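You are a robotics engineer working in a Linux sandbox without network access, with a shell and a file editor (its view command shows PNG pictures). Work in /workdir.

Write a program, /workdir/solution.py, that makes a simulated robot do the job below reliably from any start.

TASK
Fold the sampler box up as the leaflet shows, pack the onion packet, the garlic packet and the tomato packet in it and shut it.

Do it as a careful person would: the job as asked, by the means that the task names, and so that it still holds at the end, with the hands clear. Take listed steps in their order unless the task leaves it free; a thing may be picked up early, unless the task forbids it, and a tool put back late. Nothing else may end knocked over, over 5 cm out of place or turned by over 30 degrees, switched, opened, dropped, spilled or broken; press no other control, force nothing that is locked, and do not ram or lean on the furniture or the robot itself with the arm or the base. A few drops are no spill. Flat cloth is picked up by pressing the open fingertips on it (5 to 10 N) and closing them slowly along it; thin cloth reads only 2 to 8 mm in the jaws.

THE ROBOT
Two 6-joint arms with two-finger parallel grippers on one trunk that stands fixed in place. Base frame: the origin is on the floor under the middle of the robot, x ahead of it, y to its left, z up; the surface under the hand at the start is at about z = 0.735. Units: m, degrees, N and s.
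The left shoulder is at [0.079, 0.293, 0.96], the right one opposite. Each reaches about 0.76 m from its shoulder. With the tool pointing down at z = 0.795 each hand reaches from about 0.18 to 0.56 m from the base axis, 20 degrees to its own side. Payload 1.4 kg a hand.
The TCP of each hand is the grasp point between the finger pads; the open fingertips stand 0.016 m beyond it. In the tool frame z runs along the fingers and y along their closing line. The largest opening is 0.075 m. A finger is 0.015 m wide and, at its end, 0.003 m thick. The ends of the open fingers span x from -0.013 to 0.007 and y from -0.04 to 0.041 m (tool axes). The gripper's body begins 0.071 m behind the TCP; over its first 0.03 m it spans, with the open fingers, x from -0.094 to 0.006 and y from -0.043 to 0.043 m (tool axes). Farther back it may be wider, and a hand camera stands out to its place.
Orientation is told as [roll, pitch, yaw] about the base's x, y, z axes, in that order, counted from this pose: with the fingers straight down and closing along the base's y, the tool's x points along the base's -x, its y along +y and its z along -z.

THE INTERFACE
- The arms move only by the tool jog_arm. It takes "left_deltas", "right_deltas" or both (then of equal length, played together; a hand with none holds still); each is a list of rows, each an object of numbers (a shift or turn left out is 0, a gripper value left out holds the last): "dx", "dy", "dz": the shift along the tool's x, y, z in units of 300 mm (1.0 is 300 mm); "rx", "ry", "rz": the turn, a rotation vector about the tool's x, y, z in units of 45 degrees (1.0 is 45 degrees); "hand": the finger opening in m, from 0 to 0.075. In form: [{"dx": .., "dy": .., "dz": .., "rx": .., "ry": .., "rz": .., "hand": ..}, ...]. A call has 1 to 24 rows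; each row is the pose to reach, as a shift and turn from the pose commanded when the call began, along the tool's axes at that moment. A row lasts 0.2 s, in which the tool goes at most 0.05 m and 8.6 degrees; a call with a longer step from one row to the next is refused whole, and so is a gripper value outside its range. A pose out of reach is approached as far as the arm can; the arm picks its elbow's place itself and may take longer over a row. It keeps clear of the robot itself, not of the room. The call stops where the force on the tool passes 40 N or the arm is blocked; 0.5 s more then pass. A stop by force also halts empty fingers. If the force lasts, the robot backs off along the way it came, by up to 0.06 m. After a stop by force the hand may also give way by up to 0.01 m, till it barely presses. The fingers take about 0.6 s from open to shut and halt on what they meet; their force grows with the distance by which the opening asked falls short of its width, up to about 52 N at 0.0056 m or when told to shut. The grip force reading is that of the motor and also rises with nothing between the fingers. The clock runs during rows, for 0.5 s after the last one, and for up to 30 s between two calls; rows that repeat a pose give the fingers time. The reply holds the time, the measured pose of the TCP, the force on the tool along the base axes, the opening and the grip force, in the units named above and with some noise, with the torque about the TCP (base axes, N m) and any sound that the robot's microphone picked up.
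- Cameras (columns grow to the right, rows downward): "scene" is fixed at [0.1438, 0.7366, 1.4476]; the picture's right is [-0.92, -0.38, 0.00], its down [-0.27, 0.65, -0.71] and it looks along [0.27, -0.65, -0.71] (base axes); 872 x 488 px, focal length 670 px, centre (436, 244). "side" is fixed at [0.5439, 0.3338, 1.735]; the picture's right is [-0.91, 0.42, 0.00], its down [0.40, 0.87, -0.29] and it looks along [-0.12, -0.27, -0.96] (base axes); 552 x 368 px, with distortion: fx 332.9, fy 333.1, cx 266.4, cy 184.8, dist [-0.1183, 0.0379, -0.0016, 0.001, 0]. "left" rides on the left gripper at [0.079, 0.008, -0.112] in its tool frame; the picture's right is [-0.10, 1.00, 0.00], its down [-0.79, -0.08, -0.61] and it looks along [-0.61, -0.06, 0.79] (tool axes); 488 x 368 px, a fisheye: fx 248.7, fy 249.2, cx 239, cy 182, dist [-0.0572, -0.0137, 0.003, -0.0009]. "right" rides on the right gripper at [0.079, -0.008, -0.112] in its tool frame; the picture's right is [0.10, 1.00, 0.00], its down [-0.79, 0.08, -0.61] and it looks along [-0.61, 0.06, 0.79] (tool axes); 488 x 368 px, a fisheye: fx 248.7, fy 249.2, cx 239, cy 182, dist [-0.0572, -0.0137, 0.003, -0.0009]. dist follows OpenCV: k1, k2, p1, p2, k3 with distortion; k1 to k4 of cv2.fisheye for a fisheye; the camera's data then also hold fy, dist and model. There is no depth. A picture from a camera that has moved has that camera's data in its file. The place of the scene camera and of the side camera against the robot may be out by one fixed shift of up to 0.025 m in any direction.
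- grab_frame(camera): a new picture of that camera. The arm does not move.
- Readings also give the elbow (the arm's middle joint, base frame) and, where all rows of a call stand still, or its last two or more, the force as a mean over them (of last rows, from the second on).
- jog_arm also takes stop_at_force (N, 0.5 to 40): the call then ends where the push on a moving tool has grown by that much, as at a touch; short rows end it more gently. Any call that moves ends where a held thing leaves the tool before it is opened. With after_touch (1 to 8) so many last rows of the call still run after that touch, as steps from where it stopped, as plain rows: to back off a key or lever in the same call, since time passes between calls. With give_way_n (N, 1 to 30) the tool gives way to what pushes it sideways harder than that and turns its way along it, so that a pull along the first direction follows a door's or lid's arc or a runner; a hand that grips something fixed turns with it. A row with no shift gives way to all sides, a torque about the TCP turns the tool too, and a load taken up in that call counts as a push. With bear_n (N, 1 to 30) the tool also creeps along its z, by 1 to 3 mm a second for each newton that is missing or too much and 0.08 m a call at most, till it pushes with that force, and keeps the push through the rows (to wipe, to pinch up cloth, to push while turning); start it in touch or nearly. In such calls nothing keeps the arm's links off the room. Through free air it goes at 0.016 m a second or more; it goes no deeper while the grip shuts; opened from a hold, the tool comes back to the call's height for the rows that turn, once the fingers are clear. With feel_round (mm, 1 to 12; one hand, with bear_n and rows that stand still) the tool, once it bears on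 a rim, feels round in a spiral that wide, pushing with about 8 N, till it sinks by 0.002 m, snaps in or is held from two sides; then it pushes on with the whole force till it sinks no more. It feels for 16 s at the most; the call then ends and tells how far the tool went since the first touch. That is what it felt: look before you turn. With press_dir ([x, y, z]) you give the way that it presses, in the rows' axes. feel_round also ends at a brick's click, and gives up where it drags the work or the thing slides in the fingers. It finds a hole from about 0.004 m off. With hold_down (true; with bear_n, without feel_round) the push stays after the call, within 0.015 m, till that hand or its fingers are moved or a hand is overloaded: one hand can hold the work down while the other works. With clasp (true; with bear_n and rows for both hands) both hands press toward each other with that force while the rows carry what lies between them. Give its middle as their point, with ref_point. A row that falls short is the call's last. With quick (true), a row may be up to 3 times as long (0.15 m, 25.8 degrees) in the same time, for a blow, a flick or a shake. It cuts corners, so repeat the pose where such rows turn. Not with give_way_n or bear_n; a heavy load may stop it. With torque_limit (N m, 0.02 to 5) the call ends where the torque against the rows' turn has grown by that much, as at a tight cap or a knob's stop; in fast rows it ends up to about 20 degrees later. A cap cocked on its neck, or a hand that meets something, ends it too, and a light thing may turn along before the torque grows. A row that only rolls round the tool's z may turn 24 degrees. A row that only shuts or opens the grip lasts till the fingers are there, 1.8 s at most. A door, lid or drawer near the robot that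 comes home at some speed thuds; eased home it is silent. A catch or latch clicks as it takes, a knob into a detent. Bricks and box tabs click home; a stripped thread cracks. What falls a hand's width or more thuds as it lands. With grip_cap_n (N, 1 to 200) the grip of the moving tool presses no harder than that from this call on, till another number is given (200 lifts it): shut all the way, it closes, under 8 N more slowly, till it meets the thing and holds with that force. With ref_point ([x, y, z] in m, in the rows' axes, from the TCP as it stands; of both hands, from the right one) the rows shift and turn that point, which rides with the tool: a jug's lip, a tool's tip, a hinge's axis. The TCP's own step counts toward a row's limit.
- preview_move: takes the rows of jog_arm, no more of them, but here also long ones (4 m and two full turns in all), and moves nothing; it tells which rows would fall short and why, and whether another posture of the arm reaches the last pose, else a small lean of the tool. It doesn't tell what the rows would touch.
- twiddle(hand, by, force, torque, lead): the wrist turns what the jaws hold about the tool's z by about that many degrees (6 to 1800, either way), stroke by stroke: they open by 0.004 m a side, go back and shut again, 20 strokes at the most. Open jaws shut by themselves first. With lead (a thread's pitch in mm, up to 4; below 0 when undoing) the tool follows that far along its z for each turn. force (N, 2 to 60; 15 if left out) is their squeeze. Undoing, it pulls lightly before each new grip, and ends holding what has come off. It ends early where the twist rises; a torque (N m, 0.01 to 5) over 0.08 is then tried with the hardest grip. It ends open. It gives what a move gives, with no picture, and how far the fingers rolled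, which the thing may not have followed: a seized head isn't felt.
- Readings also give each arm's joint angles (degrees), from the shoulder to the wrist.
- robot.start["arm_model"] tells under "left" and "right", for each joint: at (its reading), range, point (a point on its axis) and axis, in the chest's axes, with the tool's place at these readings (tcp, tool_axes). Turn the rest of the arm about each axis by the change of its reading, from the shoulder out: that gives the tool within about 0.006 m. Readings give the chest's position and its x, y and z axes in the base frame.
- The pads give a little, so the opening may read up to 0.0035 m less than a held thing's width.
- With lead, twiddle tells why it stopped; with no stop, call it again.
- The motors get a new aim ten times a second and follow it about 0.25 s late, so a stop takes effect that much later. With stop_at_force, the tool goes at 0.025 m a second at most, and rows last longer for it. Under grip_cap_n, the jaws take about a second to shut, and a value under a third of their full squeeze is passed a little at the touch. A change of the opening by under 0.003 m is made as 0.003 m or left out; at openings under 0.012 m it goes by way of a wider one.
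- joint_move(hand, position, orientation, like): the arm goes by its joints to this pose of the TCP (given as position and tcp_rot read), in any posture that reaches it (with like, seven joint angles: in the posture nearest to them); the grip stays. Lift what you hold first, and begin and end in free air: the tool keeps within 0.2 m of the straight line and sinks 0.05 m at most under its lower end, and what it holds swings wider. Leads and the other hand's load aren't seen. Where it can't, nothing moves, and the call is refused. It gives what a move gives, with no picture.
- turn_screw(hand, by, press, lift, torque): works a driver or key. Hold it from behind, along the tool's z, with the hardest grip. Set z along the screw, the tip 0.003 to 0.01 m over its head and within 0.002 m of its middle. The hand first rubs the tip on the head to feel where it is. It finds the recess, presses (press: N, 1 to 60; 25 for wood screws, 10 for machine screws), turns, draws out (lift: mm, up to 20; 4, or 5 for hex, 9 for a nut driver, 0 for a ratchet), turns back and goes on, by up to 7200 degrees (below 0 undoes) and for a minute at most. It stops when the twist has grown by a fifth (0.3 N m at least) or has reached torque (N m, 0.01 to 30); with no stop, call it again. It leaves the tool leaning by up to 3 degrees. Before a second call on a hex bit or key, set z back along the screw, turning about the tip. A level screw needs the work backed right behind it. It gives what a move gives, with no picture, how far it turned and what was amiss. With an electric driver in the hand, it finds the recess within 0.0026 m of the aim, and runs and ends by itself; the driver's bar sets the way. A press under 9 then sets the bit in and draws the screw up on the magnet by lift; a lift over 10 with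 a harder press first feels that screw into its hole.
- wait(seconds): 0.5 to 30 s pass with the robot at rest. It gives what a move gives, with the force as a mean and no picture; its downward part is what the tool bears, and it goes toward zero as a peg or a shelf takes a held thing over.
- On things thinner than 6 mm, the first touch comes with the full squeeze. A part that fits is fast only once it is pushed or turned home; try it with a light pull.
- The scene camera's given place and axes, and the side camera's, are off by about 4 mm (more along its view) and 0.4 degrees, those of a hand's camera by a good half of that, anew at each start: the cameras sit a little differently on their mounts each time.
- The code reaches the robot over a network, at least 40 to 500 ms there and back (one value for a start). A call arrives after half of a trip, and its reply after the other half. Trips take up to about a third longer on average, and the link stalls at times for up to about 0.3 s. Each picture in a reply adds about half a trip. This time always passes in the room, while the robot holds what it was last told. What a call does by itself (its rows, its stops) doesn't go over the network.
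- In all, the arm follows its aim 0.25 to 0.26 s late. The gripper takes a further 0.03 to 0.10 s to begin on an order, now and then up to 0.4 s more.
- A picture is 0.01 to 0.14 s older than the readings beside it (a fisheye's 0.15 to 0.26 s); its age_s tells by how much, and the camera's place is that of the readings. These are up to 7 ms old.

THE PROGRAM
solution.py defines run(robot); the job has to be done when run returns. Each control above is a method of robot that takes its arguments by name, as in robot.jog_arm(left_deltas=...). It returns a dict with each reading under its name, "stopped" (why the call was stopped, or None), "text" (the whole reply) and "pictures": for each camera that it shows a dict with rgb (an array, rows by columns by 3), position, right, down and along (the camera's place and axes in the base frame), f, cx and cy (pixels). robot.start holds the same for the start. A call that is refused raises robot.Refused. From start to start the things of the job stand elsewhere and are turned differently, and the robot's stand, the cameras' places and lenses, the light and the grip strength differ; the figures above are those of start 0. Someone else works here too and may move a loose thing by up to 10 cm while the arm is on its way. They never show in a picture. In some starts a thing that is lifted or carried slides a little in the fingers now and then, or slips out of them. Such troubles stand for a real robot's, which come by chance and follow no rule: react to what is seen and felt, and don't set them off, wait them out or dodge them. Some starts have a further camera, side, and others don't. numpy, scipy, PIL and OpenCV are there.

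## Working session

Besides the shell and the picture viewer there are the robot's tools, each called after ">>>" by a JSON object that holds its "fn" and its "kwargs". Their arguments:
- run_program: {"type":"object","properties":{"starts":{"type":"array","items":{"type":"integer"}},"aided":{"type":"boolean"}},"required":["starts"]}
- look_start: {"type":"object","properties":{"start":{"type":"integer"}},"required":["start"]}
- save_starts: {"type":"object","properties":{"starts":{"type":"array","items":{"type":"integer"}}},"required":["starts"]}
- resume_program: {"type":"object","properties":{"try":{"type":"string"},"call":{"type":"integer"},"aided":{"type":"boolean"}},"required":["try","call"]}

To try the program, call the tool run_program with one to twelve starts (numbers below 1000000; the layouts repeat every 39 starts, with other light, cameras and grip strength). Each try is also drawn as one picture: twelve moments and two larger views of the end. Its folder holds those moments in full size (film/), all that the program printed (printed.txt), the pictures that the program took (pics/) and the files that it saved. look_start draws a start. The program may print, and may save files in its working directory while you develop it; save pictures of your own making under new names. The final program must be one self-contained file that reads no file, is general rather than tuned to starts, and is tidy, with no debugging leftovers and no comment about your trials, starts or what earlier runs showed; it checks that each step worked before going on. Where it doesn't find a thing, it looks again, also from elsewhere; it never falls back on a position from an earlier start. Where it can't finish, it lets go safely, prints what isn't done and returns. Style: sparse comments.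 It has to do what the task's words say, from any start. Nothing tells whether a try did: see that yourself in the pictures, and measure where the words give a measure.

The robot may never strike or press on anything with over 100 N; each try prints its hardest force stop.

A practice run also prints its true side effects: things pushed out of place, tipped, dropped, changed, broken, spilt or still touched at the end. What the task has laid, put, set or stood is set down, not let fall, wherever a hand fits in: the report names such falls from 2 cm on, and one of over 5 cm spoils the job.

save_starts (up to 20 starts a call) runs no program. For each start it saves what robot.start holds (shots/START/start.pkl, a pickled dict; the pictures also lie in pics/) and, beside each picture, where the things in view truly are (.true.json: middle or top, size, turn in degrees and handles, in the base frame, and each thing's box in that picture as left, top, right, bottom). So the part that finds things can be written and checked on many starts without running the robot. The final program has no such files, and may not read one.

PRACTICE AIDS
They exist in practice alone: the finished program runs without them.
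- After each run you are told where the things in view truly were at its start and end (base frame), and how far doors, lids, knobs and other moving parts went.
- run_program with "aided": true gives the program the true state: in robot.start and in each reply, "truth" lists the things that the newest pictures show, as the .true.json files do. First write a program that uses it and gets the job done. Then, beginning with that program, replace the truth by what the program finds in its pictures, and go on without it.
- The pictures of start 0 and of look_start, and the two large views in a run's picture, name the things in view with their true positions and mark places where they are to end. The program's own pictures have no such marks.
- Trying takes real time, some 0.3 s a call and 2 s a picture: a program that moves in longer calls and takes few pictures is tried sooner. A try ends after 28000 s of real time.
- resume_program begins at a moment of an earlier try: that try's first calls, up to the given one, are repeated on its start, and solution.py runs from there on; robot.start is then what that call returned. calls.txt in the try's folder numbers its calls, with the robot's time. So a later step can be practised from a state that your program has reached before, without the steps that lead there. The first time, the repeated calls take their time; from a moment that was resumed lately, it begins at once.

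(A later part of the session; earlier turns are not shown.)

>>> {"fn": "run_program", "kwargs": {"starts": [27,39,3,66,173,186,52,22,400031], "aided": true}}

```text
start 27: the program ran to its end; ended at 1173 s after 767 calls; force stops 0; side effects: none; picture: runs/123_start27/film.png
truly, at the start (base frame, m): sampler box middle [0.403, 0.273, 0.736], turned -97.0 degrees; onion packet middle [0.522, -0.003, 0.751], turned -138.0 degrees; sampler box inside top [0.404, 0.273, 0.738], turned -97.0 degrees; garlic packet middle [0.46, -0.065, 0.751], turned -135.0 degrees; tomato packet middle [0.398, -0.128, 0.751], turned -132.0 degrees; sampler box right front ear middle [0.295, 0.165, 0.736], turned to -0.0 degrees (shut 90.0, open 0.0); sampler box right side middle [0.389, 0.154, 0.736], turned to 0.0 degrees (shut 90.0, open 0.0); sampler box front wall middle [0.31, 0.284, 0.736], turned to -0.0 degrees (shut 90.0, open 0.0); sampler box wall top middle [0.284, 0.287, 0.736], turned to -0.0 degrees (shut 90.0, open 0.0); sampler box inner wall middle [0.258, 0.29, 0.736], turned to -0.0 degrees (shut 90.0, open 0.0); sampler box right back ear middle [0.48, 0.143, 0.736], turned to 0.0 degrees (shut 90.0, open 0.0); sampler box back wall middle [0.495, 0.262, 0.736], turned to -0.0 degrees (shut 90.0, open 0.0); sampler box left front ear middle [0.322, 0.403, 0.736], turned to -0.0 degrees (shut 90.0, open 0.0); sampler box left side middle [0.416, 0.392, 0.736], turned to 0.0 degrees (shut 90.0, open 0.0); sampler box right lid wing middle [0.572, 0.143, 0.736], turned to 0.0 degrees (shut 90.0, open 0.0); packet tray middle [0.46, -0.065, 0.74], turned 135.0 degrees
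truly, at the end (base frame, m): sampler box middle [0.346, 0.146, 0.737], turned -10.0 degrees; onion packet middle [0.522, -0.003, 0.751], turned -138.0 degrees; sampler box inside top [0.346, 0.148, 0.738], turned -10.0 degrees; garlic packet middle [0.46, -0.065, 0.751], turned -135.0 degrees; tomato packet middle [0.398, -0.128, 0.751], turned -132.0 degrees; sampler box left back ear middle [0.288, 0.233, 0.76], turned to 68.5 degrees (shut 90.0, open 0.0); sampler box left lid wing middle [0.27, 0.345, 0.737], turned to 0.3 degrees (shut 90.0, open 0.0); sampler box lid middle [0.377, 0.323, 0.737], turned to -0.0 degrees (shut 90.0, open 0.0); sampler box back wall middle [0.362, 0.237, 0.737], turned to 0.0 degrees (shut 90.0, open 0.0); sampler box lid flap middle [0.392, 0.405, 0.737], turned to 0.1 degrees (shut 90.0, open 0.0); sampler box left side middle [0.251, 0.163, 0.76], turned to 89.2 degrees (shut 90.0, open 0.0); sampler box right back ear middle [0.431, 0.208, 0.76], turned to 66.6 degrees (shut 90.0, open 0.0); sampler box right lid wing middle [0.486, 0.307, 0.737], turned to 0.3 degrees (shut 90.0, open 0.0); sampler box wall top middle [0.334, 0.081, 0.784], turned to 90.1 degrees (shut 90.0, open 0.0); sampler box right side middle [0.441, 0.129, 0.76], turned to 89.2 degrees (shut 90.0, open 0.0); sampler box inner wall middle [0.335, 0.085, 0.76], turned to 89.1 degrees (shut 90.0, open 0.0)
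truly, parts that move: sampler box right front ear turns from 90 (shut) to 0 (open) degrees: -0 at the start, -4.7 to 123.5 on the way, 89.6 at the end; sampler box right side turns from 90 (shut) to 0 (open) degrees: 0 at the start, 0 to 138 on the way, 89.2 at the end; sampler box front wall turns from 90 (shut) to 0 (open) degrees: -0 at the start, -2 to 95.1 on the way, 89.4 at the end; sampler box wall top turns from 90 (shut) to 0 (open) degrees: -0 at the start, -0.5 to 90.1 on the way, 90.1 at the end; sampler box inner wall turns from 90 (shut) to 0 (open) degrees: -0 at the start, -17.8 to 111 on the way, 89.1 at the end; sampler box right back ear turns from 90 (shut) to 0 (open) degrees: 0 at the start, -4.9 to 124 on the way, 66.6 at the end; sampler box back wall turns from 90 (shut) to 0 (open) degrees: -0 at the start, -2.9 to 0.3 on the way, 0 at the end; sampler box left front ear turns from 90 (shut) to 0 (open) degrees: -0 at the start, -3.4 to 123.6 on the way, 89.6 at the end

start 39: the program ran to its end; ended at 1126 s after 692 calls; force stops 0; side effects: none; picture: runs/123_start39/film.png
truly, at the start (base frame, m): sampler box middle [0.281, 0.179, 0.736], turned -93.0 degrees; onion packet middle [0.278, -0.117, 0.751], turned 18.0 degrees; sampler box inside top [0.283, 0.179, 0.738], turned -93.0 degrees; garlic packet middle [0.36, -0.085, 0.751], turned 21.0 degrees; tomato packet middle [0.442, -0.053, 0.751], turned 24.0 degrees; packet tray middle [0.36, -0.085, 0.74], turned -69.0 degrees; sampler box back wall middle [0.374, 0.174, 0.736], turned to -0.0 degrees (shut 90.0, open 0.0); sampler box left side middle [0.288, 0.299, 0.736], turned to 0.0 degrees (shut 90.0, open 0.0); sampler box left back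 ear middle [0.38, 0.293, 0.736], turned to 0.0 degrees (shut 90.0, open 0.0); sampler box front wall middle [0.188, 0.184, 0.736], turned to -0.0 degrees (shut 90.0, open 0.0); sampler box lid middle [0.461, 0.169, 0.736], turned to -0.0 degrees (shut 90.0, open 0.0); sampler box left lid wing middle [0.47, 0.278, 0.736], turned to 0.0 degrees (shut 90.0, open 0.0); sampler box left front ear middle [0.193, 0.304, 0.736], turned to -0.0 degrees (shut 90.0, open 0.0); sampler box wall top middle [0.161, 0.186, 0.736], turned to -0.0 degrees (shut 90.0, open 0.0); sampler box right back ear middle [0.366, 0.054, 0.736], turned to 0.0 degrees (shut 90.0, open 0.0); sampler box right side middle [0.274, 0.059, 0.736], turned to 0.0 degrees (shut 90.0, open 0.0)
truly, at the end (base frame, m): sampler box middle [0.419, 0.164, 0.736], turned -54.0 degrees; onion packet middle [0.278, -0.117, 0.751], turned 18.0 degrees; sampler box inside top [0.42, 0.165, 0.738], turned -54.0 degrees; garlic packet middle [0.36, -0.085, 0.751], turned 21.0 degrees; tomato packet middle [0.442, -0.053, 0.751], turned 24.0 degrees; sampler box left side middle [0.362, 0.242, 0.76], turned to 89.2 degrees (shut 90.0, open 0.0); sampler box left back ear middle [0.437, 0.266, 0.76], turned to 69.5 degrees (shut 90.0, open 0.0); sampler box wall top middle [0.366, 0.125, 0.784], turned to 90.5 degrees (shut 90.0, open 0.0); sampler box inner wall middle [0.369, 0.127, 0.76], turned to 88.6 degrees (shut 90.0, open 0.0); sampler box front wall middle [0.363, 0.123, 0.76], turned to 89.4 degrees (shut 90.0, open 0.0); sampler box left lid wing middle [0.502, 0.36, 0.737], turned to 0.1 degrees (shut 90.0, open 0.0); sampler box back wall middle [0.494, 0.219, 0.737], turned to 0.1 degrees (shut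 90.0, open 0.0); packet tray middle [0.36, -0.085, 0.74], turned -69.0 degrees; sampler box right back ear middle [0.524, 0.15, 0.76], turned to 64.0 degrees (shut 90.0, open 0.0); sampler box lid middle [0.565, 0.27, 0.737], turned to -0.2 degrees (shut 90.0, open 0.0); sampler box right side middle [0.476, 0.086, 0.76], turned to 89.2 degrees (shut 90.0, open 0.0)
truly, parts that move: sampler box back wall turns from 90 (shut) to 0 (open) degrees: -0 at the start, -5.1 to 0.4 on the way, 0.1 at the end; sampler box left side turns from 90 (shut) to 0 (open) degrees: 0 at the start, 0 to 133.4 on the way, 89.2 at the end; sampler box left back ear turns from 90 (shut) to 0 (open) degrees: 0 at the start, -0.3 to 126.7 on the way, 69.5 at the end; sampler box front wall turns from 90 (shut) to 0 (open) degrees: -0 at the start, -0.2 to 93.2 on the way, 89.4 at the end; sampler box lid turns from 90 (shut) to 0 (open) degrees: -0 at the start, -0.3 to 3.8 on the way, -0.2 at the end; sampler box left lid wing turns from 90 (shut) to 0 (open) degrees: 0 at the start, 0 to 0.1 on the way, 0.1 at the end; sampler box left front ear turns from 90 (shut) to 0 (open) degrees: -0 at the start, -0.1 to 124.3 on the way, 89.6 at the end; sampler box wall top turns from 90 (shut) to 0 (open) degrees: -0 at the start, -1.2 to 118.3 on the way, 90.5 at the end

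start 3: the program ran to its end; ended at 944 s after 721 calls; force stops 0; side effects: none; picture: runs/123_start3/film.png
truly, at the start (base frame, m): sampler box middle [0.476, -0.072, 0.736], turned -36.0 degrees; onion packet middle [0.53, -0.349, 0.751], turned 15.0 degrees; sampler box inside top [0.477, -0.07, 0.738], turned -36.0 degrees; garlic packet middle [0.613, -0.322, 0.751], turned 18.0 degrees; tomato packet middle [0.697, -0.295, 0.751], turned 21.0 degrees; sampler box inner wall middle [0.39, -0.19, 0.736], turned to 0.0 degrees (shut 90.0, open 0.0); sampler box left side middle [0.378, -0.001, 0.736], turned to 0.0 degrees (shut 90.0, open 0.0); sampler box left front ear middle [0.323, -0.078, 0.736], turned to -0.0 degrees (shut 90.0, open 0.0); sampler box wall top middle [0.405, -0.168, 0.736], turned to -0.0 degrees (shut 90.0, open 0.0); sampler box left back ear middle [0.433, 0.073, 0.736], turned to 0.0 degrees (shut 90.0, open 0.0); sampler box front wall middle [0.421, -0.147, 0.736], turned to -0.0 degrees (shut 90.0, open 0.0); sampler box right front ear middle [0.517, -0.219, 0.736], turned to -0.0 degrees (shut 90.0, open 0.0); packet tray middle [0.613, -0.322, 0.74], turned -72.0 degrees; sampler box left lid wing middle [0.495, 0.141, 0.736], turned to 0.0 degrees (shut 90.0, open 0.0); sampler box back wall middle [0.53, 0.003, 0.736], turned to -0.0 degrees (shut 90.0, open 0.0); sampler box right side middle [0.573, -0.142, 0.736], turned to 0.0 degrees (shut 90.0, open 0.0)
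truly, at the end (base frame, m): sampler box middle [0.455, 0.07, 0.737], turned -37.0 degrees; onion packet middle [0.53, -0.349, 0.751], turned 15.0 degrees; sampler box inside top [0.456, 0.071, 0.738], turned -37.0 degrees; garlic packet middle [0.613, -0.322, 0.751], turned 18.0 degrees; tomato packet middle [0.697, -0.295, 0.751], turned 21.0 degrees; sampler box left back ear middle [0.442, 0.174, 0.76], turned to 67.6 degrees (shut 90.0, open 0.0); sampler box left lid wing middle [0.476, 0.282, 0.737], turned to 0.2 degrees (shut 90.0, open 0.0); sampler box left side middle [0.377, 0.128, 0.76], turned to 89.2 degrees (shut 90.0, open 0.0); sampler box back wall middle [0.51, 0.144, 0.737], turned to -0.1 degrees (shut 90.0, open 0.0); sampler box lid middle [0.563, 0.215, 0.737], turned to -0.0 degrees (shut 90.0, open 0.0); sampler box wall top middle [0.415, 0.017, 0.784], turned to 89.6 degrees (shut 90.0, open 0.0); sampler box inner wall middle [0.417, 0.02, 0.76], turned to 89.5 degrees (shut 90.0, open 0.0); sampler box front wall middle [0.413, 0.015, 0.76], turned to 89.4 degrees (shut 90.0, open 0.0); sampler box lid flap middle [0.612, 0.281, 0.737], turned to 0.1 degrees (shut 90.0, open 0.0); packet tray middle [0.613, -0.322, 0.74], turned -72.0 degrees; sampler box right back ear middle [0.558, 0.088, 0.76], turned to 67.7 degrees (shut 90.0, open 0.0)
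truly, parts that move: sampler box inner wall turns from 90 (shut) to 0 (open) degrees: 0 at the start, -7.3 to 109.2 on the way, 89.5 at the end; sampler box left side turns from 90 (shut) to 0 (open) degrees: 0 at the start, 0 to 144.8 on the way, 89.2 at the end; sampler box left front ear turns from 90 (shut) to 0 (open) degrees: -0 at the start, -18.6 to 124 on the way, 89.6 at the end; sampler box wall top turns from 90 (shut) to 0 (open) degrees: -0 at the start, -0.2 to 109.2 on the way, 89.6 at the end; sampler box left back ear turns from 90 (shut) to 0 (open) degrees: 0 at the start, -18.9 to 124.2 on the way, 67.6 at the end; sampler box front wall turns from 90 (shut) to 0 (open) degrees: -0 at the start, -0.7 to 91.6 on the way, 89.4 at the end; sampler box right front ear turns from 90 (shut) to 0 (open) degrees: -0 at the start, -6.7 to 124.7 on the way, 89.6 at the end; sampler box left lid wing turns from 90 (shut) to 0 (open) degrees: 0 at the start, 0 to 0.3 on the way, 0.2 at the end

start 66: the program ran to its end; ended at 1262 s after 813 calls; force stops 1, the hardest at 40 N; side effects: none; picture: runs/123_start66/film.png
truly, at the start (base frame, m): sampler box middle [0.403, 0.273, 0.736], turned -97.0 degrees; onion packet middle [0.522, -0.003, 0.751], turned -138.0 degrees; sampler box inside top [0.404, 0.273, 0.738], turned -97.0 degrees; garlic packet middle [0.46, -0.065, 0.751], turned -135.0 degrees; tomato packet middle [0.398, -0.128, 0.751], turned -132.0 degrees; sampler box front wall middle [0.31, 0.284, 0.736], turned to -0.0 degrees (shut 90.0, open 0.0); sampler box wall top middle [0.284, 0.287, 0.736], turned to -0.0 degrees (shut 90.0, open 0.0); sampler box inner wall middle [0.258, 0.29, 0.736],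 turned to -0.0 degrees (shut 90.0, open 0.0); sampler box right front ear middle [0.295, 0.165, 0.736], turned to -0.0 degrees (shut 90.0, open 0.0); sampler box right side middle [0.389, 0.154, 0.736], turned to 0.0 degrees (shut 90.0, open 0.0); sampler box left front ear middle [0.322, 0.403, 0.736], turned to -0.0 degrees (shut 90.0, open 0.0); sampler box back wall middle [0.495, 0.262, 0.736], turned to -0.0 degrees (shut 90.0, open 0.0); sampler box left side middle [0.416, 0.392, 0.736], turned to 0.0 degrees (shut 90.0, open 0.0); sampler box right back ear middle [0.48, 0.143, 0.736], turned to 0.0 degrees (shut 90.0, open 0.0); sampler box left back ear middle [0.508, 0.382, 0.736], turned to 0.0 degrees (shut 90.0, open 0.0); sampler box lid middle [0.582, 0.252, 0.736], turned to -0.0 degrees (shut 90.0, open 0.0)
truly, at the end (base frame, m): sampler box middle [0.376, 0.163, 0.736], turned 17.0 degrees; onion packet middle [0.522, -0.003, 0.751], turned -138.0 degrees; sampler box inside top [0.376, 0.164, 0.738], turned 17.0 degrees; garlic packet middle [0.46, -0.065, 0.751], turned -135.0 degrees; tomato packet middle [0.398, -0.128, 0.751], turned -132.0 degrees; sampler box lid middle [0.324, 0.335, 0.737], turned to -0.0 degrees (shut 90.0, open 0.0); sampler box left back ear middle [0.286, 0.214, 0.76], turned to 69.2 degrees (shut 90.0, open 0.0); sampler box left lid wing middle [0.218, 0.306, 0.737], turned to 0.1 degrees (shut 90.0, open 0.0); sampler box back wall middle [0.349, 0.251, 0.737], turned to 0.0 degrees (shut 90.0, open 0.0); sampler box lid flap middle [0.3, 0.415, 0.737], turned to 0.2 degrees (shut 90.0, open 0.0); sampler box right back ear middle [0.423, 0.256, 0.76], turned to 67.1 degrees (shut 90.0, open 0.0); sampler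 box right lid wing middle [0.428, 0.37, 0.737], turned to 0.2 degrees (shut 90.0, open 0.0); sampler box left side middle [0.284, 0.134, 0.76], turned to 89.4 degrees (shut 90.0, open 0.0); sampler box right side middle [0.469, 0.191, 0.76], turned to 89.9 degrees (shut 90.0, open 0.0); sampler box wall top middle [0.396, 0.099, 0.783], turned to 91.9 degrees (shut 90.0, open 0.0); sampler box inner wall middle [0.394, 0.103, 0.76], turned to 87.2 degrees (shut 90.0, open 0.0)
truly, parts that move: sampler box front wall turns from 90 (shut) to 0 (open) degrees: -0 at the start, -0.6 to 93.7 on the way, 89.4 at the end; sampler box wall top turns from 90 (shut) to 0 (open) degrees: -0 at the start, -0.4 to 114.2 on the way, 91.9 at the end; sampler box inner wall turns from 90 (shut) to 0 (open) degrees: -0 at the start, -8.3 to 109.5 on the way, 87.2 at the end; sampler box right front ear turns from 90 (shut) to 0 (open) degrees: -0 at the start, -24.5 to 124.5 on the way, 89.6 at the end; sampler box right side turns from 90 (shut) to 0 (open) degrees: 0 at the start, 0 to 147.1 on the way, 89.9 at the end; sampler box left front ear turns from 90 (shut) to 0 (open) degrees: -0 at the start, -4.2 to 124.3 on the way, 89.6 at the end; sampler box back wall turns from 90 (shut) to 0 (open) degrees: -0 at the start, -2.1 to 0.3 on the way, 0 at the end; sampler box left side turns from 90 (shut) to 0 (open) degrees: 0 at the start, 0 to 137.6 on the way, 89.4 at the end

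start 173: the program ran to its end; ended at 1437 s after 843 calls; force stops 1, the hardest at 40 N; side effects: none; picture: runs/123_start173/film.png
truly, at the start (base frame, m): sampler box middle [0.402, 0.133, 0.736], turned -8.0 degrees; onion packet middle [0.401, -0.296, 0.751], turned 103.0 degrees; sampler box inside top [0.402, 0.135, 0.738], turned -8.0 degrees; garlic packet middle [0.377, -0.212, 0.751], turned 106.0 degrees; tomato packet middle [0.352, -0.127, 0.751], turned 109.0 degrees; sampler box left front ear middle [0.269, 0.056, 0.736], turned to -0.0 degrees (shut 90.0, open 0.0); packet tray middle [0.377, -0.212, 0.74], turned 16.0 degrees; sampler box left side middle [0.283, 0.15, 0.736], turned to 0.0 degrees (shut 90.0, open 0.0); sampler box front wall middle [0.388, 0.041, 0.736], turned to -0.0 degrees (shut 90.0, open 0.0); sampler box wall top middle [0.385, 0.015, 0.736], turned to -0.0 degrees (shut 90.0, open 0.0); sampler box inner wall middle [0.381, -0.012, 0.736], turned to 0.0 degrees (shut 90.0, open 0.0); sampler box left back ear middle [0.296, 0.241, 0.736], turned to 0.0 degrees (shut 90.0, open 0.0); sampler box back wall middle [0.415, 0.225, 0.736], turned to -0.0 degrees (shut 90.0, open 0.0); sampler box right front ear middle [0.507, 0.022, 0.736], turned to -0.0 degrees (shut 90.0, open 0.0); sampler box right side middle [0.521, 0.116, 0.736], turned to 0.0 degrees (shut 90.0, open 0.0); sampler box left lid wing middle [0.319, 0.33, 0.736], turned to 0.0 degrees (shut 90.0, open 0.0)
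truly, at the end (base frame, m): sampler box middle [0.417, 0.126, 0.737], turned -54.0 degrees; onion packet middle [0.401, -0.296, 0.751], turned 103.0 degrees; sampler box inside top [0.419, 0.127, 0.738], turned -54.0 degrees; garlic packet middle [0.377, -0.212, 0.751], turned 106.0 degrees; tomato packet middle [0.352, -0.127, 0.751], turned 109.0 degrees; sampler box left side middle [0.361, 0.205, 0.76], turned to 89.1 degrees (shut 90.0, open 0.0); sampler box left back ear middle [0.437, 0.229, 0.761], turned to 68.3 degrees (shut 90.0, open 0.0); packet tray middle [0.377, -0.212, 0.74], turned 16.0 degrees; sampler box left lid wing middle [0.503, 0.322, 0.737], turned to 0.1 degrees (shut 90.0, open 0.0); sampler box wall top middle [0.364, 0.087, 0.784], turned to 87.0 degrees (shut 90.0, open 0.0); sampler box inner wall middle [0.367, 0.09, 0.761], turned to 92.1 degrees (shut 90.0, open 0.0); sampler box front wall middle [0.361, 0.086, 0.76], turned to 89.4 degrees (shut 90.0, open 0.0); sampler box back wall middle [0.493, 0.18, 0.737], turned to -0.1 degrees (shut 90.0, open 0.0); sampler box lid middle [0.564, 0.231, 0.737], turned to -0.1 degrees (shut 90.0, open 0.0); sampler box right back ear middle [0.521, 0.111, 0.761], turned to 69.2 degrees (shut 90.0, open 0.0); sampler box right side middle [0.474, 0.047, 0.76], turned to 89.1 degrees (shut 90.0, open 0.0)
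truly, parts that move: sampler box left front ear turns from 90 (shut) to 0 (open) degrees: -0 at the start, -18.2 to 123.7 on the way, 89.6 at the end; sampler box left side turns from 90 (shut) to 0 (open) degrees: 0 at the start, 0 to 144.6 on the way, 89.1 at the end; sampler box front wall turns from 90 (shut) to 0 (open) degrees: -0 at the start, -3.3 to 92.8 on the way, 89.4 at the end; sampler box wall top turns from 90 (shut) to 0 (open) degrees: -0 at the start, -0.4 to 87.5 on the way, 87 at the end; sampler box inner wall turns from 90 (shut) to 0 (open) degrees: 0 at the start, -10 to 123.9 on the way, 92.1 at the end; sampler box left back ear turns from 90 (shut) to 0 (open) degrees: 0 at the start, -18.5 to 123.9 on the way, 68.3 at the end; sampler box back wall turns from 90 (shut) to 0 (open) degrees: -0 at the start, -2.6 to 0.9 on the way, -0.1 at the end; sampler box right front ear turns from 90 (shut) to 0 (open) degrees: -0 at the start, -5.7 to 124.6 on the way, 89.6 at the end

start 186: the program ran to its end; ended at 1099 s after 736 calls; force stops 0; side effects: none; picture: runs/123_start186/film.png
truly, at the start (base frame, m): sampler box middle [0.373, 0.094, 0.736], turned -61.0 degrees; onion packet middle [0.348, -0.154, 0.751], turned -7.0 degrees; sampler box inside top [0.374, 0.095, 0.738], turned -61.0 degrees; garlic packet middle [0.435, -0.161, 0.751], turned -4.0 degrees; tomato packet middle [0.523, -0.167, 0.751], turned -1.0 degrees; sampler box wall top middle [0.268, 0.036, 0.736], turned to -0.0 degrees (shut 90.0, open 0.0); sampler box front wall middle [0.292, 0.049, 0.736], turned to -0.0 degrees (shut 90.0, open 0.0); sampler box inner wall middle [0.245, 0.023, 0.736], turned to -0.0 degrees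 (shut 90.0, open 0.0); sampler box left front ear middle [0.232, 0.153, 0.736], turned to -0.0 degrees (shut 90.0, open 0.0); sampler box right front ear middle [0.348, -0.057, 0.736], turned to -0.0 degrees (shut 90.0, open 0.0); packet tray middle [0.435, -0.161, 0.74], turned -94.0 degrees; sampler box left side middle [0.315, 0.199, 0.736], turned to 0.0 degrees (shut 90.0, open 0.0); sampler box right side middle [0.431, -0.011, 0.736], turned to 0.0 degrees (shut 90.0, open 0.0); sampler box back wall middle [0.454, 0.139, 0.736], turned to -0.0 degrees (shut 90.0, open 0.0); sampler box left back ear middle [0.395, 0.244, 0.736], turned to 0.0 degrees (shut 90.0, open 0.0); sampler box right back ear middle [0.512, 0.034, 0.736], turned to 0.0 degrees (shut 90.0, open 0.0)
truly, at the end (base frame, m): sampler box middle [0.375, 0.074, 0.737], turned -35.0 degrees; onion packet middle [0.348, -0.154, 0.751], turned -7.0 degrees; sampler box inside top [0.376, 0.075, 0.738], turned -35.0 degrees; garlic packet middle [0.435, -0.161, 0.751], turned -4.0 degrees; tomato packet middle [0.523, -0.167, 0.751], turned -1.0 degrees; sampler box left lid wing middle [0.39, 0.287, 0.737], turned to 0.2 degrees (shut 90.0, open 0.0); sampler box left back ear middle [0.36, 0.183, 0.76], turned to 54.9 degrees (shut 90.0, open 0.0); sampler box left side middle [0.296, 0.129, 0.76], turned to 89.1 degrees (shut 90.0, open 0.0); sampler box lid middle [0.479, 0.222, 0.737], turned to -0.0 degrees (shut 90.0, open 0.0); sampler box back wall middle [0.429, 0.15, 0.737], turned to -0.1 degrees (shut 90.0, open 0.0); sampler box lid flap middle [0.526, 0.29, 0.737], turned to 0.1 degrees (shut 90.0, open 0.0); packet tray middle [0.435, -0.161, 0.74], turned -94.0 degrees;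 sampler box right back ear middle [0.478, 0.095, 0.761], turned to 67.3 degrees (shut 90.0, open 0.0); sampler box wall top middle [0.338, 0.02, 0.784], turned to 87.4 degrees (shut 90.0, open 0.0); sampler box inner wall middle [0.34, 0.023, 0.761], turned to 91.7 degrees (shut 90.0, open 0.0); sampler box front wall middle [0.336, 0.017, 0.76], turned to 89.4 degrees (shut 90.0, open 0.0)
truly, parts that move: sampler box wall top turns from 90 (shut) to 0 (open) degrees: -0 at the start, -0.2 to 87.7 on the way, 87.4 at the end; sampler box front wall turns from 90 (shut) to 0 (open) degrees: -0 at the start, -3.4 to 95.9 on the way, 89.4 at the end; sampler box inner wall turns from 90 (shut) to 0 (open) degrees: -0 at the start, -13.7 to 123.4 on the way, 91.7 at the end; sampler box left front ear turns from 90 (shut) to 0 (open) degrees: -0 at the start, -3.3 to 124.1 on the way, 89.6 at the end; sampler box right front ear turns from 90 (shut) to 0 (open) degrees: -0 at the start, -7.3 to 125.6 on the way, 89.6 at the end; sampler box left side turns from 90 (shut) to 0 (open) degrees: 0 at the start, 0 to 137 on the way, 89.1 at the end; sampler box right side turns from 90 (shut) to 0 (open) degrees: 0 at the start, 0 to 139.7 on the way, 89.1 at the end; sampler box back wall turns from 90 (shut) to 0 (open) degrees: -0 at the start, -2.9 to 0.9 on the way, -0.1 at the end

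start 52: the program ran to its end; ended at 1013 s after 664 calls; force stops 0; side effects: none; picture: runs/123_start52/film.png
truly, at the start (base frame, m): sampler box middle [0.424, 0.087, 0.736], turned 21.0 degrees; onion packet middle [0.509, -0.307, 0.751], turned 50.0 degrees; sampler box inside top [0.423, 0.089, 0.738], turned 21.0 degrees; garlic packet middle [0.562, -0.237, 0.751], turned 53.0 degrees; tomato packet middle [0.615, -0.166, 0.751], turned 56.0 degrees; sampler box left side middle [0.312, 0.044, 0.736], turned to 0.0 degrees (shut 90.0, open 0.0); sampler box left back ear middle [0.279, 0.13, 0.736], turned to 0.0 degrees (shut 90.0, open 0.0); sampler box left front ear middle [0.346, -0.045, 0.736], turned to -0.0 degrees (shut 90.0, open 0.0); sampler box left lid wing middle [0.255, 0.218, 0.736], turned to 0.0 degrees (shut 90.0, open 0.0); sampler box back wall middle [0.39, 0.174, 0.736], turned to -0.0 degrees (shut 90.0, open 0.0); sampler box front wall middle [0.457, 0.0, 0.736], turned to -0.0 degrees (shut 90.0, open 0.0); sampler box wall top middle [0.467, -0.025, 0.736], turned to -0.0 degrees (shut 90.0, open 0.0); sampler box lid middle [0.359, 0.255, 0.736], turned to -0.0 degrees (shut 90.0, open 0.0); sampler box inner wall middle [0.476, -0.049, 0.736], turned to -0.0 degrees (shut 90.0, open 0.0); packet tray middle [0.562, -0.237, 0.74], turned -37.0 degrees; sampler box right side middle [0.536, 0.13, 0.736], turned to 0.0 degrees (shut 90.0, open 0.0)
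truly, at the end (base frame, m): sampler box middle [0.381, -0.005, 0.737], turned -35.0 degrees; onion packet middle [0.509, -0.307, 0.751], turned 50.0 degrees; sampler box inside top [0.381, -0.004, 0.738], turned -35.0 degrees; garlic packet middle [0.562, -0.237, 0.751], turned 53.0 degrees; tomato packet middle [0.615, -0.166, 0.751], turned 56.0 degrees; sampler box left lid wing middle [0.396, 0.207, 0.737], turned to 0.0 degrees (shut 90.0, open 0.0); sampler box left back ear middle [0.365, 0.098, 0.76], turned to 68.6 degrees (shut 90.0, open 0.0); sampler box wall top middle [0.342, -0.059, 0.784], turned to 88.2 degrees (shut 90.0, open 0.0); sampler box front wall middle [0.341, -0.062, 0.76], turned to 89.4 degrees (shut 90.0, open 0.0); sampler box inner wall middle [0.345, -0.056, 0.761], turned to 90.9 degrees (shut 90.0, open 0.0); sampler box left side middle [0.301, 0.05, 0.76], turned to 89.2 degrees (shut 90.0, open 0.0); sampler box lid flap middle [0.532, 0.21, 0.737], turned to 0.2 degrees (shut 90.0, open 0.0); sampler box lid middle [0.484, 0.142, 0.737], turned to -0.2 degrees (shut 90.0, open 0.0); packet tray middle [0.562, -0.237, 0.74], turned -37.0 degrees; sampler box back wall middle [0.434, 0.07, 0.737], turned to -0.0 degrees (shut 90.0, open 0.0); sampler box right side middle [0.46, -0.061, 0.76], turned to 89.2 degrees (shut 90.0, open 0.0)
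truly, parts that move: sampler box left side turns from 90 (shut) to 0 (open) degrees: 0 at the start, 0 to 146.6 on the way, 89.2 at the end; sampler box left back ear turns from 90 (shut) to 0 (open) degrees: 0 at the start, -23.2 to 125.1 on the way, 68.6 at the end; sampler box left front ear turns from 90 (shut) to 0 (open) degrees: -0 at the start, -22.9 to 124.1 on the way, 89.6 at the end; sampler box left lid wing turns from 90 (shut) to 0 (open) degrees: 0 at the start, 0 to 0.1 on the way, 0 at the end; sampler box back wall turns from 90 (shut) to 0 (open) degrees: -0 at the start, -3.3 to 1.2 on the way, -0 at the end; sampler box front wall turns from 90 (shut) to 0 (open) degrees: -0 at the start, -4.4 to 93.2 on the way, 89.4 at the end; sampler box wall top turns from 90 (shut) to 0 (open) degrees: -0 at the start, -0.3 to 89.2 on the way, 88.2 at the end; sampler box lid turns from 90 (shut) to 0 (open) degrees: -0 at the start, -0.5 to 2.4 on the way, -0.2 at the end

start 22: the program ran to its end; ended at 960 s after 672 calls; force stops 1, the hardest at 40 N; side effects: none; picture: runs/123_start22/film.png
truly, at the start (base frame, m): sampler box middle [0.524, 0.219, 0.736], turned -37.0 degrees; onion packet middle [0.43, -0.214, 0.751], turned 82.0 degrees; sampler box inside top [0.525, 0.221, 0.738], turned -37.0 degrees; garlic packet middle [0.438, -0.126, 0.751], turned 85.0 degrees; tomato packet middle [0.446, -0.039, 0.751], turned 88.0 degrees; sampler box left front ear middle [0.371, 0.215, 0.736], turned to -0.0 degrees (shut 90.0, open 0.0); sampler box left side middle [0.428, 0.291, 0.736], turned to 0.0 degrees (shut 90.0, open 0.0); sampler box wall top middle [0.453, 0.123, 0.736], turned to -0.0 degrees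 (shut 90.0, open 0.0); sampler box front wall middle [0.469, 0.145, 0.736], turned to -0.0 degrees (shut 90.0, open 0.0); sampler box inner wall middle [0.437, 0.102, 0.736], turned to 0.0 degrees (shut 90.0, open 0.0); sampler box left back ear middle [0.483, 0.365, 0.736], turned to 0.0 degrees (shut 90.0, open 0.0); sampler box back wall middle [0.58, 0.294, 0.736], turned to -0.0 degrees (shut 90.0, open 0.0); sampler box right front ear middle [0.564, 0.072, 0.736], turned to -0.0 degrees (shut 90.0, open 0.0); sampler box right side middle [0.621, 0.148, 0.736], turned to 0.0 degrees (shut 90.0, open 0.0); sampler box left lid wing middle [0.545, 0.432, 0.736], turned to 0.0 degrees (shut 90.0, open 0.0); sampler box lid middle [0.632, 0.364, 0.736], turned to -0.0 degrees (shut 90.0, open 0.0)
truly, at the end (base frame, m): sampler box middle [0.477, 0.171, 0.737], turned -117.0 degrees; onion packet middle [0.43, -0.214, 0.751], turned 82.0 degrees; sampler box inside top [0.479, 0.171, 0.738], turned -117.0 degrees; garlic packet middle [0.438, -0.126, 0.751], turned 85.0 degrees; tomato packet middle [0.446, -0.039, 0.751], turned 88.0 degrees; sampler box wall top middle [0.419, 0.202, 0.784], turned to 90.4 degrees (shut 90.0, open 0.0); sampler box front wall middle [0.416, 0.203, 0.76], turned to 89.4 degrees (shut 90.0, open 0.0); sampler box inner wall middle [0.422, 0.2, 0.76], turned to 88.8 degrees (shut 90.0, open 0.0); sampler box left side middle [0.522, 0.257, 0.76], turned to 89.2 degrees (shut 90.0, open 0.0); packet tray middle [0.438, -0.126, 0.74], turned -5.0 degrees; sampler box right side middle [0.433, 0.085, 0.76], turned to 89.2 degrees (shut 90.0, open 0.0); sampler box left back ear middle [0.578, 0.201, 0.76], turned to 68.1 degrees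 (shut 90.0, open 0.0); sampler box right back ear middle [0.512, 0.072, 0.76], turned to 67.5 degrees (shut 90.0, open 0.0); sampler box back wall middle [0.56, 0.129, 0.737], turned to -0.0 degrees (shut 90.0, open 0.0)
truly, parts that move: sampler box left front ear turns from 90 (shut) to 0 (open) degrees: -0 at the start, -20.1 to 123.8 on the way, 89.6 at the end; sampler box left side turns from 90 (shut) to 0 (open) degrees: 0 at the start, 0 to 145.4 on the way, 89.2 at the end; sampler box wall top turns from 90 (shut) to 0 (open) degrees: -0 at the start, -0.3 to 107.7 on the way, 90.4 at the end; sampler box front wall turns from 90 (shut) to 0 (open) degrees: -0 at the start, -0.2 to 92.4 on the way, 89.4 at the end; sampler box inner wall turns from 90 (shut) to 0 (open) degrees: 0 at the start, -9.1 to 110.9 on the way, 88.8 at the end; sampler box left back ear turns from 90 (shut) to 0 (open) degrees: 0 at the start, -20.4 to 124.6 on the way, 68.1 at the end; sampler box back wall turns from 90 (shut) to 0 (open) degrees: -0 at the start, -1.1 to 0.2 on the way, -0 at the end; sampler box right front ear turns from 90 (shut) to 0 (open) degrees: -0 at the start, -8.9 to 125 on the way, 89.6 at the end

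start 400031: the program ran to its end; ended at 1460 s after 997 calls; force stops 0; side effects: none; picture: runs/123_start400031/film.png
truly, at the start (base frame, m): sampler box middle [0.352, 0.176, 0.736], turned -35.0 degrees; onion packet middle [0.312, -0.074, 0.751], turned -98.0 degrees; sampler box inside top [0.353, 0.177, 0.738], turned -35.0 degrees; garlic packet middle [0.304, -0.162, 0.751], turned -95.0 degrees; tomato packet middle [0.297, -0.249, 0.751], turned -92.0 degrees; sampler box front wall middle [0.298, 0.1, 0.736], turned to -0.0 degrees (shut 90.0, open 0.0); packet tray middle [0.304, -0.162, 0.74], turned 175.0 degrees; sampler box wall top middle [0.283, 0.078, 0.736], turned to -0.0 degrees (shut 90.0, open 0.0); sampler box inner wall middle [0.267, 0.057, 0.736], turned to 0.0 degrees (shut 90.0, open 0.0); sampler box left front ear middle [0.199, 0.168, 0.736], turned to -0.0 degrees (shut 90.0, open 0.0); sampler box left side middle [0.254, 0.245, 0.736], turned to 0.0 degrees (shut 90.0, open 0.0); sampler box right front ear middle [0.395, 0.029, 0.736], turned to -0.0 degrees (shut 90.0, open 0.0); sampler box right side middle [0.45, 0.107, 0.736], turned to 0.0 degrees (shut 90.0, open 0.0); sampler box back wall middle [0.405, 0.252, 0.736], turned to -0.0 degrees (shut 90.0, open 0.0); sampler box left back ear middle [0.307, 0.32, 0.736], turned to 0.0 degrees (shut 90.0, open 0.0); sampler box right back ear middle [0.503, 0.182, 0.736], turned to 0.0 degrees (shut 90.0, open 0.0)
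truly, at the end (base frame, m): sampler box middle [0.328, 0.164, 0.737], turned -18.0 degrees; onion packet middle [0.313, -0.091, 0.751], turned -99.0 degrees; sampler box inside top [0.329, 0.166, 0.738], turned -18.0 degrees; garlic packet middle [0.303, -0.178, 0.751], turned -96.0 degrees; tomato packet middle [0.294, -0.265, 0.751], turned -93.0 degrees; sampler box left back ear middle [0.283, 0.26, 0.76], turned to 66.7 degrees (shut 90.0, open 0.0); sampler box left lid wing middle [0.282, 0.373, 0.737], turned to 0.4 degrees (shut 90.0, open 0.0); sampler box lid middle [0.385, 0.335, 0.737], turned to -0.1 degrees (shut 90.0, open 0.0); sampler box back wall middle [0.358, 0.252, 0.737], turned to -0.0 degrees (shut 90.0, open 0.0); sampler box left side middle [0.236, 0.195, 0.76], turned to 89.1 degrees (shut 90.0, open 0.0); sampler box right back ear middle [0.421, 0.213, 0.76], turned to 67.4 degrees (shut 90.0, open 0.0); sampler box lid flap middle [0.412, 0.414, 0.737], turned to 0.1 degrees (shut 90.0, open 0.0); packet tray middle [0.303, -0.178, 0.74], turned 174.0 degrees; sampler box wall top middle [0.307, 0.102, 0.784], turned to 86.1 degrees (shut 90.0, open 0.0); sampler box inner wall middle [0.308, 0.105, 0.761], turned to 93.0 degrees (shut 90.0, open 0.0); sampler box right lid wing middle [0.49, 0.303, 0.737], turned to 0.2 degrees (shut 90.0, open 0.0)
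truly, parts that move: sampler box front wall turns from 90 (shut) to 0 (open) degrees: -0 at the start, -3.7 to 94.7 on the way, 89.4 at the end; sampler box wall top turns from 90 (shut) to 0 (open) degrees: -0 at the start, -0.3 to 86.1 on the way, 86.1 at the end; sampler box inner wall turns from 90 (shut) to 0 (open) degrees: 0 at the start, -20.8 to 123.6 on the way, 93 at the end; sampler box left front ear turns from 90 (shut) to 0 (open) degrees: -0 at the start, -10.4 to 124.4 on the way, 89.6 at the end; sampler box left side turns from 90 (shut) to 0 (open) degrees: 0 at the start, 0 to 141.3 on the way, 89.1 at the end; sampler box right front ear turns from 90 (shut) to 0 (open) degrees: -0 at the start, -2 to 124.9 on the way, 89.6 at the end; sampler box right side turns from 90 (shut) to 0 (open) degrees: 0 at the start, 0 to 136 on the way, 89.1 at the end; sampler box back wall turns from 90 (shut) to 0 (open) degrees: -0 at the start, -0.6 to 1 on the way, -0 at the end
```

```bash
cd /workdir/runs; for d in 123_*; do f=$d/log.txt; s=$(awk '/^> inner wall/{w=1; h=$4; next} /^> /{w=0} w&&/^  = T/{printf "%s%s ", substr(h,1,1), $2; w=0}' $f); echo "$d: $s | $(grep -c '^!' $f) | $(grep '^mark [23]' $f | tr '\n' ' ') $(tail -1 $f | cut -c1-100)"; done
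```

```text
123_start173: lT1/2 lT2/3 lT3/4 lT4/6 lT6/7 lT22/16 lT71/19  | 4 | mark 2 t 675.6 mark 3 t 1424.4  end LS89 RS89 LB68 RB69 LF90? RF90? F89 T87 I92 | 417,126,737,-54,0
123_start186: rT7/4 lT21/16 lT71/20  | 5 | mark 2 t 519.0 mark 3 t 1089.2  end LS89 RS89? LB55 RB67 LF90? RF90? F89 T87 I92 | 375,74,737,-35,0
123_start22: lT4/5 lT7/6 lT18/15 lT27/22 lT67/60  | 2 | mark 2 t 599.5 mark 3 t 949.8  end LS89 RS89 LB68 RB68 LF90? RF90? F89 T90 I89 | 477,171,737,-117,0
123_start27: lT2/3 lT3/4 lT3/5 lT5/6 lT20/18 lT57/21  | 3 | mark 2 t 609.1 mark 3 t 1162.9  end LS89 RS89 LB68 RB67 LF90? RF90? F89? T90 I89 | 346,146,737,-10,0
123_start3: rT3/4 rT5/6 lT12/15 lT16/19 lT18/21 lT21/24 lT25/26 lT62/61  | 5 | mark 2 t 503.1 mark 3 t 935.0  end LS89 RS89? LB68 RB68 LF90? RF90? F89 T90 I90 | 455,70,737,-37,0
123_start39: lT3/3 lT6/6 lT22/23 lT63/63  | 4 | mark 2 t 595.6 mark 3 t 1114.9  end LS89 RS89 LB70 RB64 LF90? RF90? F89 T90 I89 | 419,164,736,-54,0
123_start400031: lT2/2 lT3/3 lT4/4 lT4/4 lT5/5 lT20/15 lT44/12 lT77/19  | 2 | mark 2 t 698.2 mark 3 t 1450.5  end LS89 RS89? LB67 RB67 LF90? RF90? F89? T86 I93 | 328,164,737,-18,0
123_start52: rT2/4 rT4/5 rT5/7 rT20/13 rT24/14 rT39/11 rT69/17  | 4 | mark 2 t 501.1 mark 3 t 1002.6  end LS89 RS89 LB69 RB69? LF90? RF90? F89 T88 I91 | 381,-5,737,-35,0
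123_start66: lT3/4 lT4/6 lT5/6 lT15/15 lT18/19 lT26/26 lT38/34 lT70/63  | 5 | mark 2 t 656.9 mark 3 t 1252.2  end LS89 RS90 LB69 RB67 LF90? RF90? F89? T92 I87 | 376,163,736,17,0
```

```bash
cd /workdir/runs; for d in 123_*; do f=$d/log.txt; echo "== $d"; sed -n '/^mark 2/,$p' $f | grep '^>\|^!\|^  = [A-Z]\|heard\|click' | sed 's/ z .* t / t /; s/ cpu.*//; s/ | off.*//' | cut -c1-130 | awk '/^>/{printf "\n%s", $0; next}{printf "  %s",$0}' | grep -v "side left t\|side right t" | sed 's/  */ /g' | awk '/= T[0-9]+\/[0-9]+ *$/ && !/!/ {next} {print}' | cut -c1-260; done; grep -h "force" 123_start{66,173,22}/log.txt | cut -c1-200
```

```text
== 123_start173

> inner wall left t 1073.8 = LS73/75 RS74/72 F42/43 T28/16
> inner wall left t 1163.0 ! stopped in row 6 (left hand): the force on the tool passed its limit at 40 N (the readings are from after the stop) LS85 RS84 LB = LS91/84 RS79/80 F46/51 T32/19
> inner wall right t 1278.8 jaw 8.9/10.0 g51 e -2,-3,-5 F -2,-1,24 x 0 lag 95 LS89 RS89 LF90 RF90 F90 I98 heard: click, click ! None LS89 RS89 LB68 RB69 LF90 RF90 F90 T19? I98 t 1338.2 = LS90/89 RS89/89 F88/90 T112/81
> inner wall left t 1373.3
> inner wall left t 1399.6 = F89/89 T108/87 ! None LS89 RS89 LB68 RB69 LF90? RF90? F89 T87 I92 t 1424.4
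== 123_start186

> inner wall right t 612.5 ! right hand : row 1 (row 1: the arm can't take that pose from this posture; short by 0.0 m and 3.0 degrees) LS71 RS72 LB68 RB68 L = LS69/70 RS79/72 F29/39 T29/19
> inner wall right t 665.2 ! stopped in row 5 (right hand): the arm was blocked (hand on something outside) LS84 RS84 LB54 RB67 LF112 RF111 F92 T45 I51 t 702 = LS80/79 RS78/80 F53/52 T32/23
> inner wall right t 772.7 = LS80/79 RS81/80 F50/53 T47/34
> inner wall right t 872.9 ! None LS81 RS81 LB55 RB67 LF81 RF81 F53 T39 I70 t 938.2 = LS82/81 RS82/81 F53/53 T29/39
> inner wall right t 970.2 jaw 9.6/10.0 g8 e 2,-3,4 F -2,-5,26 x 0 lag 69 LS89 RS89 LF90 RF90 F90 T80 I100 heard: click, click ! None LS89 RS89 LB55 RB67 LF90 RF90 F90 T79 I100 t 1017.8 = LS90/89 RS90/89 F90/90 T105/79
> inner wall left t 1048.1
> inner wall left t 1069.4 = F93/89 T117/87 ! None LS89 RS89 LB55 RB67 LF90 RF90? F89 T87 I92 t 1089.2
== 123_start22

> inner wall right t 769.0 = LS75/73 RS72/72 F44/44 T28/29
> inner wall left t 842.2 jaw 9.4/10.0 g11 e -6,-1,-5 F 1,-1,3 x 0 lag 0 LS89 RS89 LF90 RF90 F90 T83 I97 heard: click, click ! stopped in row 6 (left hand): the force on the tool passed its limit at 40 N (the readings are from after the stop) LS89 RS89 LB = LS
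> inner wall left t 910.3
> inner wall left t 931.0 = F89/89 T104/90 ! None LS89 RS89 LB68 RB68 LF90? RF90? F89 T90 I89 t 949.8
== 123_start27

> inner wall left t 783.0 ! stopped in row 20 (left hand): the held thing left the tool LS79 RS81 LB69 RB67 LF68 RF67 T39 I78 t 794.2 = T57/21
> inner wall right t 860.3 = LS71/70 RS71/72 F41/41 T28/21
> inner wall right t 936.7 ! stopped in row 5 (right hand): the arm was blocked (hand on something outside) LS84 RS84 LB69 RB67 LF96 RF96 F91 T54 I28 t 975.0 = LS81/78 RS81/80 F48/52 T50/32
> inner wall right t 1054.7 = LS90/88 RS89/88 F88/90 T105/72
> inner wall left t 1120.6 jaw 0.0/0.0 g40 e -5,1,-4 F 0,0,26 x 0 lag 59 T86 I94 heard: click, click
> inner wall left t 1142.6 = F89/89 T111/90 ! None LS89 RS89 LB68 RB67 LF90 RF90? F89 T90 I89 t 1162.9
== 123_start3

> inner wall left t 641.5 ! stopped in row 16 (left hand): the held thing left the tool LS84 RS79 LB68 RB68 LF68 RF68 T46 I15 t 650.4 = T16/19
> inner wall right t 773.2 = LS73/74 RS74/72 F41/43 T32/28
> inner wall right t 844.7 jaw 9.2/10.0 g11 e 4,-3,-8 F -1,-2,24 x 0 lag 93 LS89 RS89 LF90 RF90 F90 T86 I94 heard: click, click = LS92/89 RS89/89 F89/89 T105/86
> inner wall left t 898.5
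> inner wall left t 917.6 = F92/89 T97/90 ! None LS89 RS89 LB68 RB68 LF90? RF90? F89 T90 I90 t 935.0
== 123_start39

> inner wall left t 721.6 ! stopped in row 20 (left hand): the held thing left the tool LS76 RS84 LB70 RB64 LF75 RF74 T118 I9 t 732.7 = T63/63
> inner wall right t 762.1 = LS70/69 RS74/74 F45/47 T26/25
> inner wall right t 840.1 ! the right hand missed its grip LS90 RS90 LB70 RB64 LF90 RF90 F90 T98 I59 t 870.6 = LS80/76 RS80/83 F46/51 T49/47
> inner wall right t 914.4 ! stopped in row 11 (right hand): the arm was blocked LS76 RS81 LB70 RB64 LF86 RF86 F72 T38 I54 t 924.8 = LS77/76 RS80/80 F46/51 T51/47
> inner wall right t 1001.8 jaw 9.7/10.0 g5 e -5,-7,1 F -2,-1,23 x 0 lag 100 LS89 RS89 LF90 RF90 F90 T83 I98 heard: click, click = LS90/89 RS80/89 F82/89 T100/82
> inner wall left t 1070.2
> inner wall left t 1093.5 = F88/89 T105/90 ! None LS89 RS89 LB70 RB64 LF90? RF90? F89 T90 I89 t 1114.9
== 123_start400031

> inner wall right t 1078.9 = LS73/71 RS75/71 F37/41 T35/18
> inner wall right t 1151.0 ! stopped in row 5 (right hand): the arm was blocked (hand on something outside) LS83 RS83 LB67 RB68 LF96 RF96 F91 T45 I42 t 1185. = LS81/80 RS77/79 F48/52 T39/26
> inner wall right t 1247.2 = LS81/80 RS80/79 F49/52 T49/33
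> inner wall right t 1341.2 jaw 9.9/10.0 g6 e 2,-5,-2 F 0,-4,31 x 0 lag 99 LS89 RS89 LF90 RF90 F90 T80 I99 heard: click, click = LS95/89 RS89/89 F89/90 T87/80
> inner wall left t 1411.6
> inner wall left t 1432.2 = F92/89 T103/86 ! None LS89 RS89 LB67 RB67 LF90 RF90? F89 T86 I93 t 1450.5
== 123_start52

> inner wall right t 718.7 = LS74/74 RS75/72 F39/43 T32/13
> inner wall right t 761.0 = LS85/84 RS82/81 F48/51 T53/34
> inner wall right t 873.3 jaw 9.7/10.0 g4 e -2,-6,-6 F 1,-1,30 x 0 lag 66 LS89 RS89 LF90 RF90 F90 T88 I93 heard: click, click LEFT ! None LS89 RS89 LB69 RB69 LF90 RF90 F89 T86 I93 t 932.1 = LS93/89 RS90/89 F90/89 T99/86
> inner wall right t 962.8
> inner wall right t 983.2 = F92/89 T101/88 ! None LS89 RS89 LB69 RB69 LF90? RF90? F89 T88 I91 t 1002.6
== 123_start66

> inner wall left t 832.2 ! stopped in row 16 (left hand): the held thing left the tool LS79 RS83 LB70 RB68 LF66 RF68 T55 I15 t 842.0 = T26/26
> inner wall right t 968.6 = LS70/70 RS77/74 F37/41 T35/31
> inner wall right t 1047.2 ! stopped in row 2 (right hand): the force on the tool passed its limit at 40 N (the readings are from after the stop) LS92 RS92 L = LS81/79 RS84/84 F50/51 T44/42
> inner wall right t 1142.2 jaw 9.3/10.0 g12 e -2,-1,-2 F -1,-1,25 x 0 lag 104 LS89 RS90 LF90 RF90 F90 T83 I97 heard: click, click = LS88/89 RS92/90 F88/89 T77/83
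> inner wall left t 1208.8
> inner wall left t 1231.5 = F86/89 T102/92 ! None LS89 RS90 LB69 RB67 LF90? RF90? F89 T92 I87 t 1252.2
! stopped in row 2 (right hand): the force on the tool passed its limit at 40 N (the readings are from after the stop) LS92 RS92 LB69 RB67 LF109 RF90 F91 T89 I10 t 1062.7
! stopped in row 6 (left hand): the force on the tool passed its limit at 40 N (the readings are from after the stop) LS85 RS84 LB68 RB69 LF92 RF92 F91 T26 I108 t 1194.3
! stopped in row 6 (left hand): the force on the tool passed its limit at 40 N (the readings are from after the stop) LS89 RS89 LB68 RB68 LF90 RF90 F90 T83 I97 t 873.9
```

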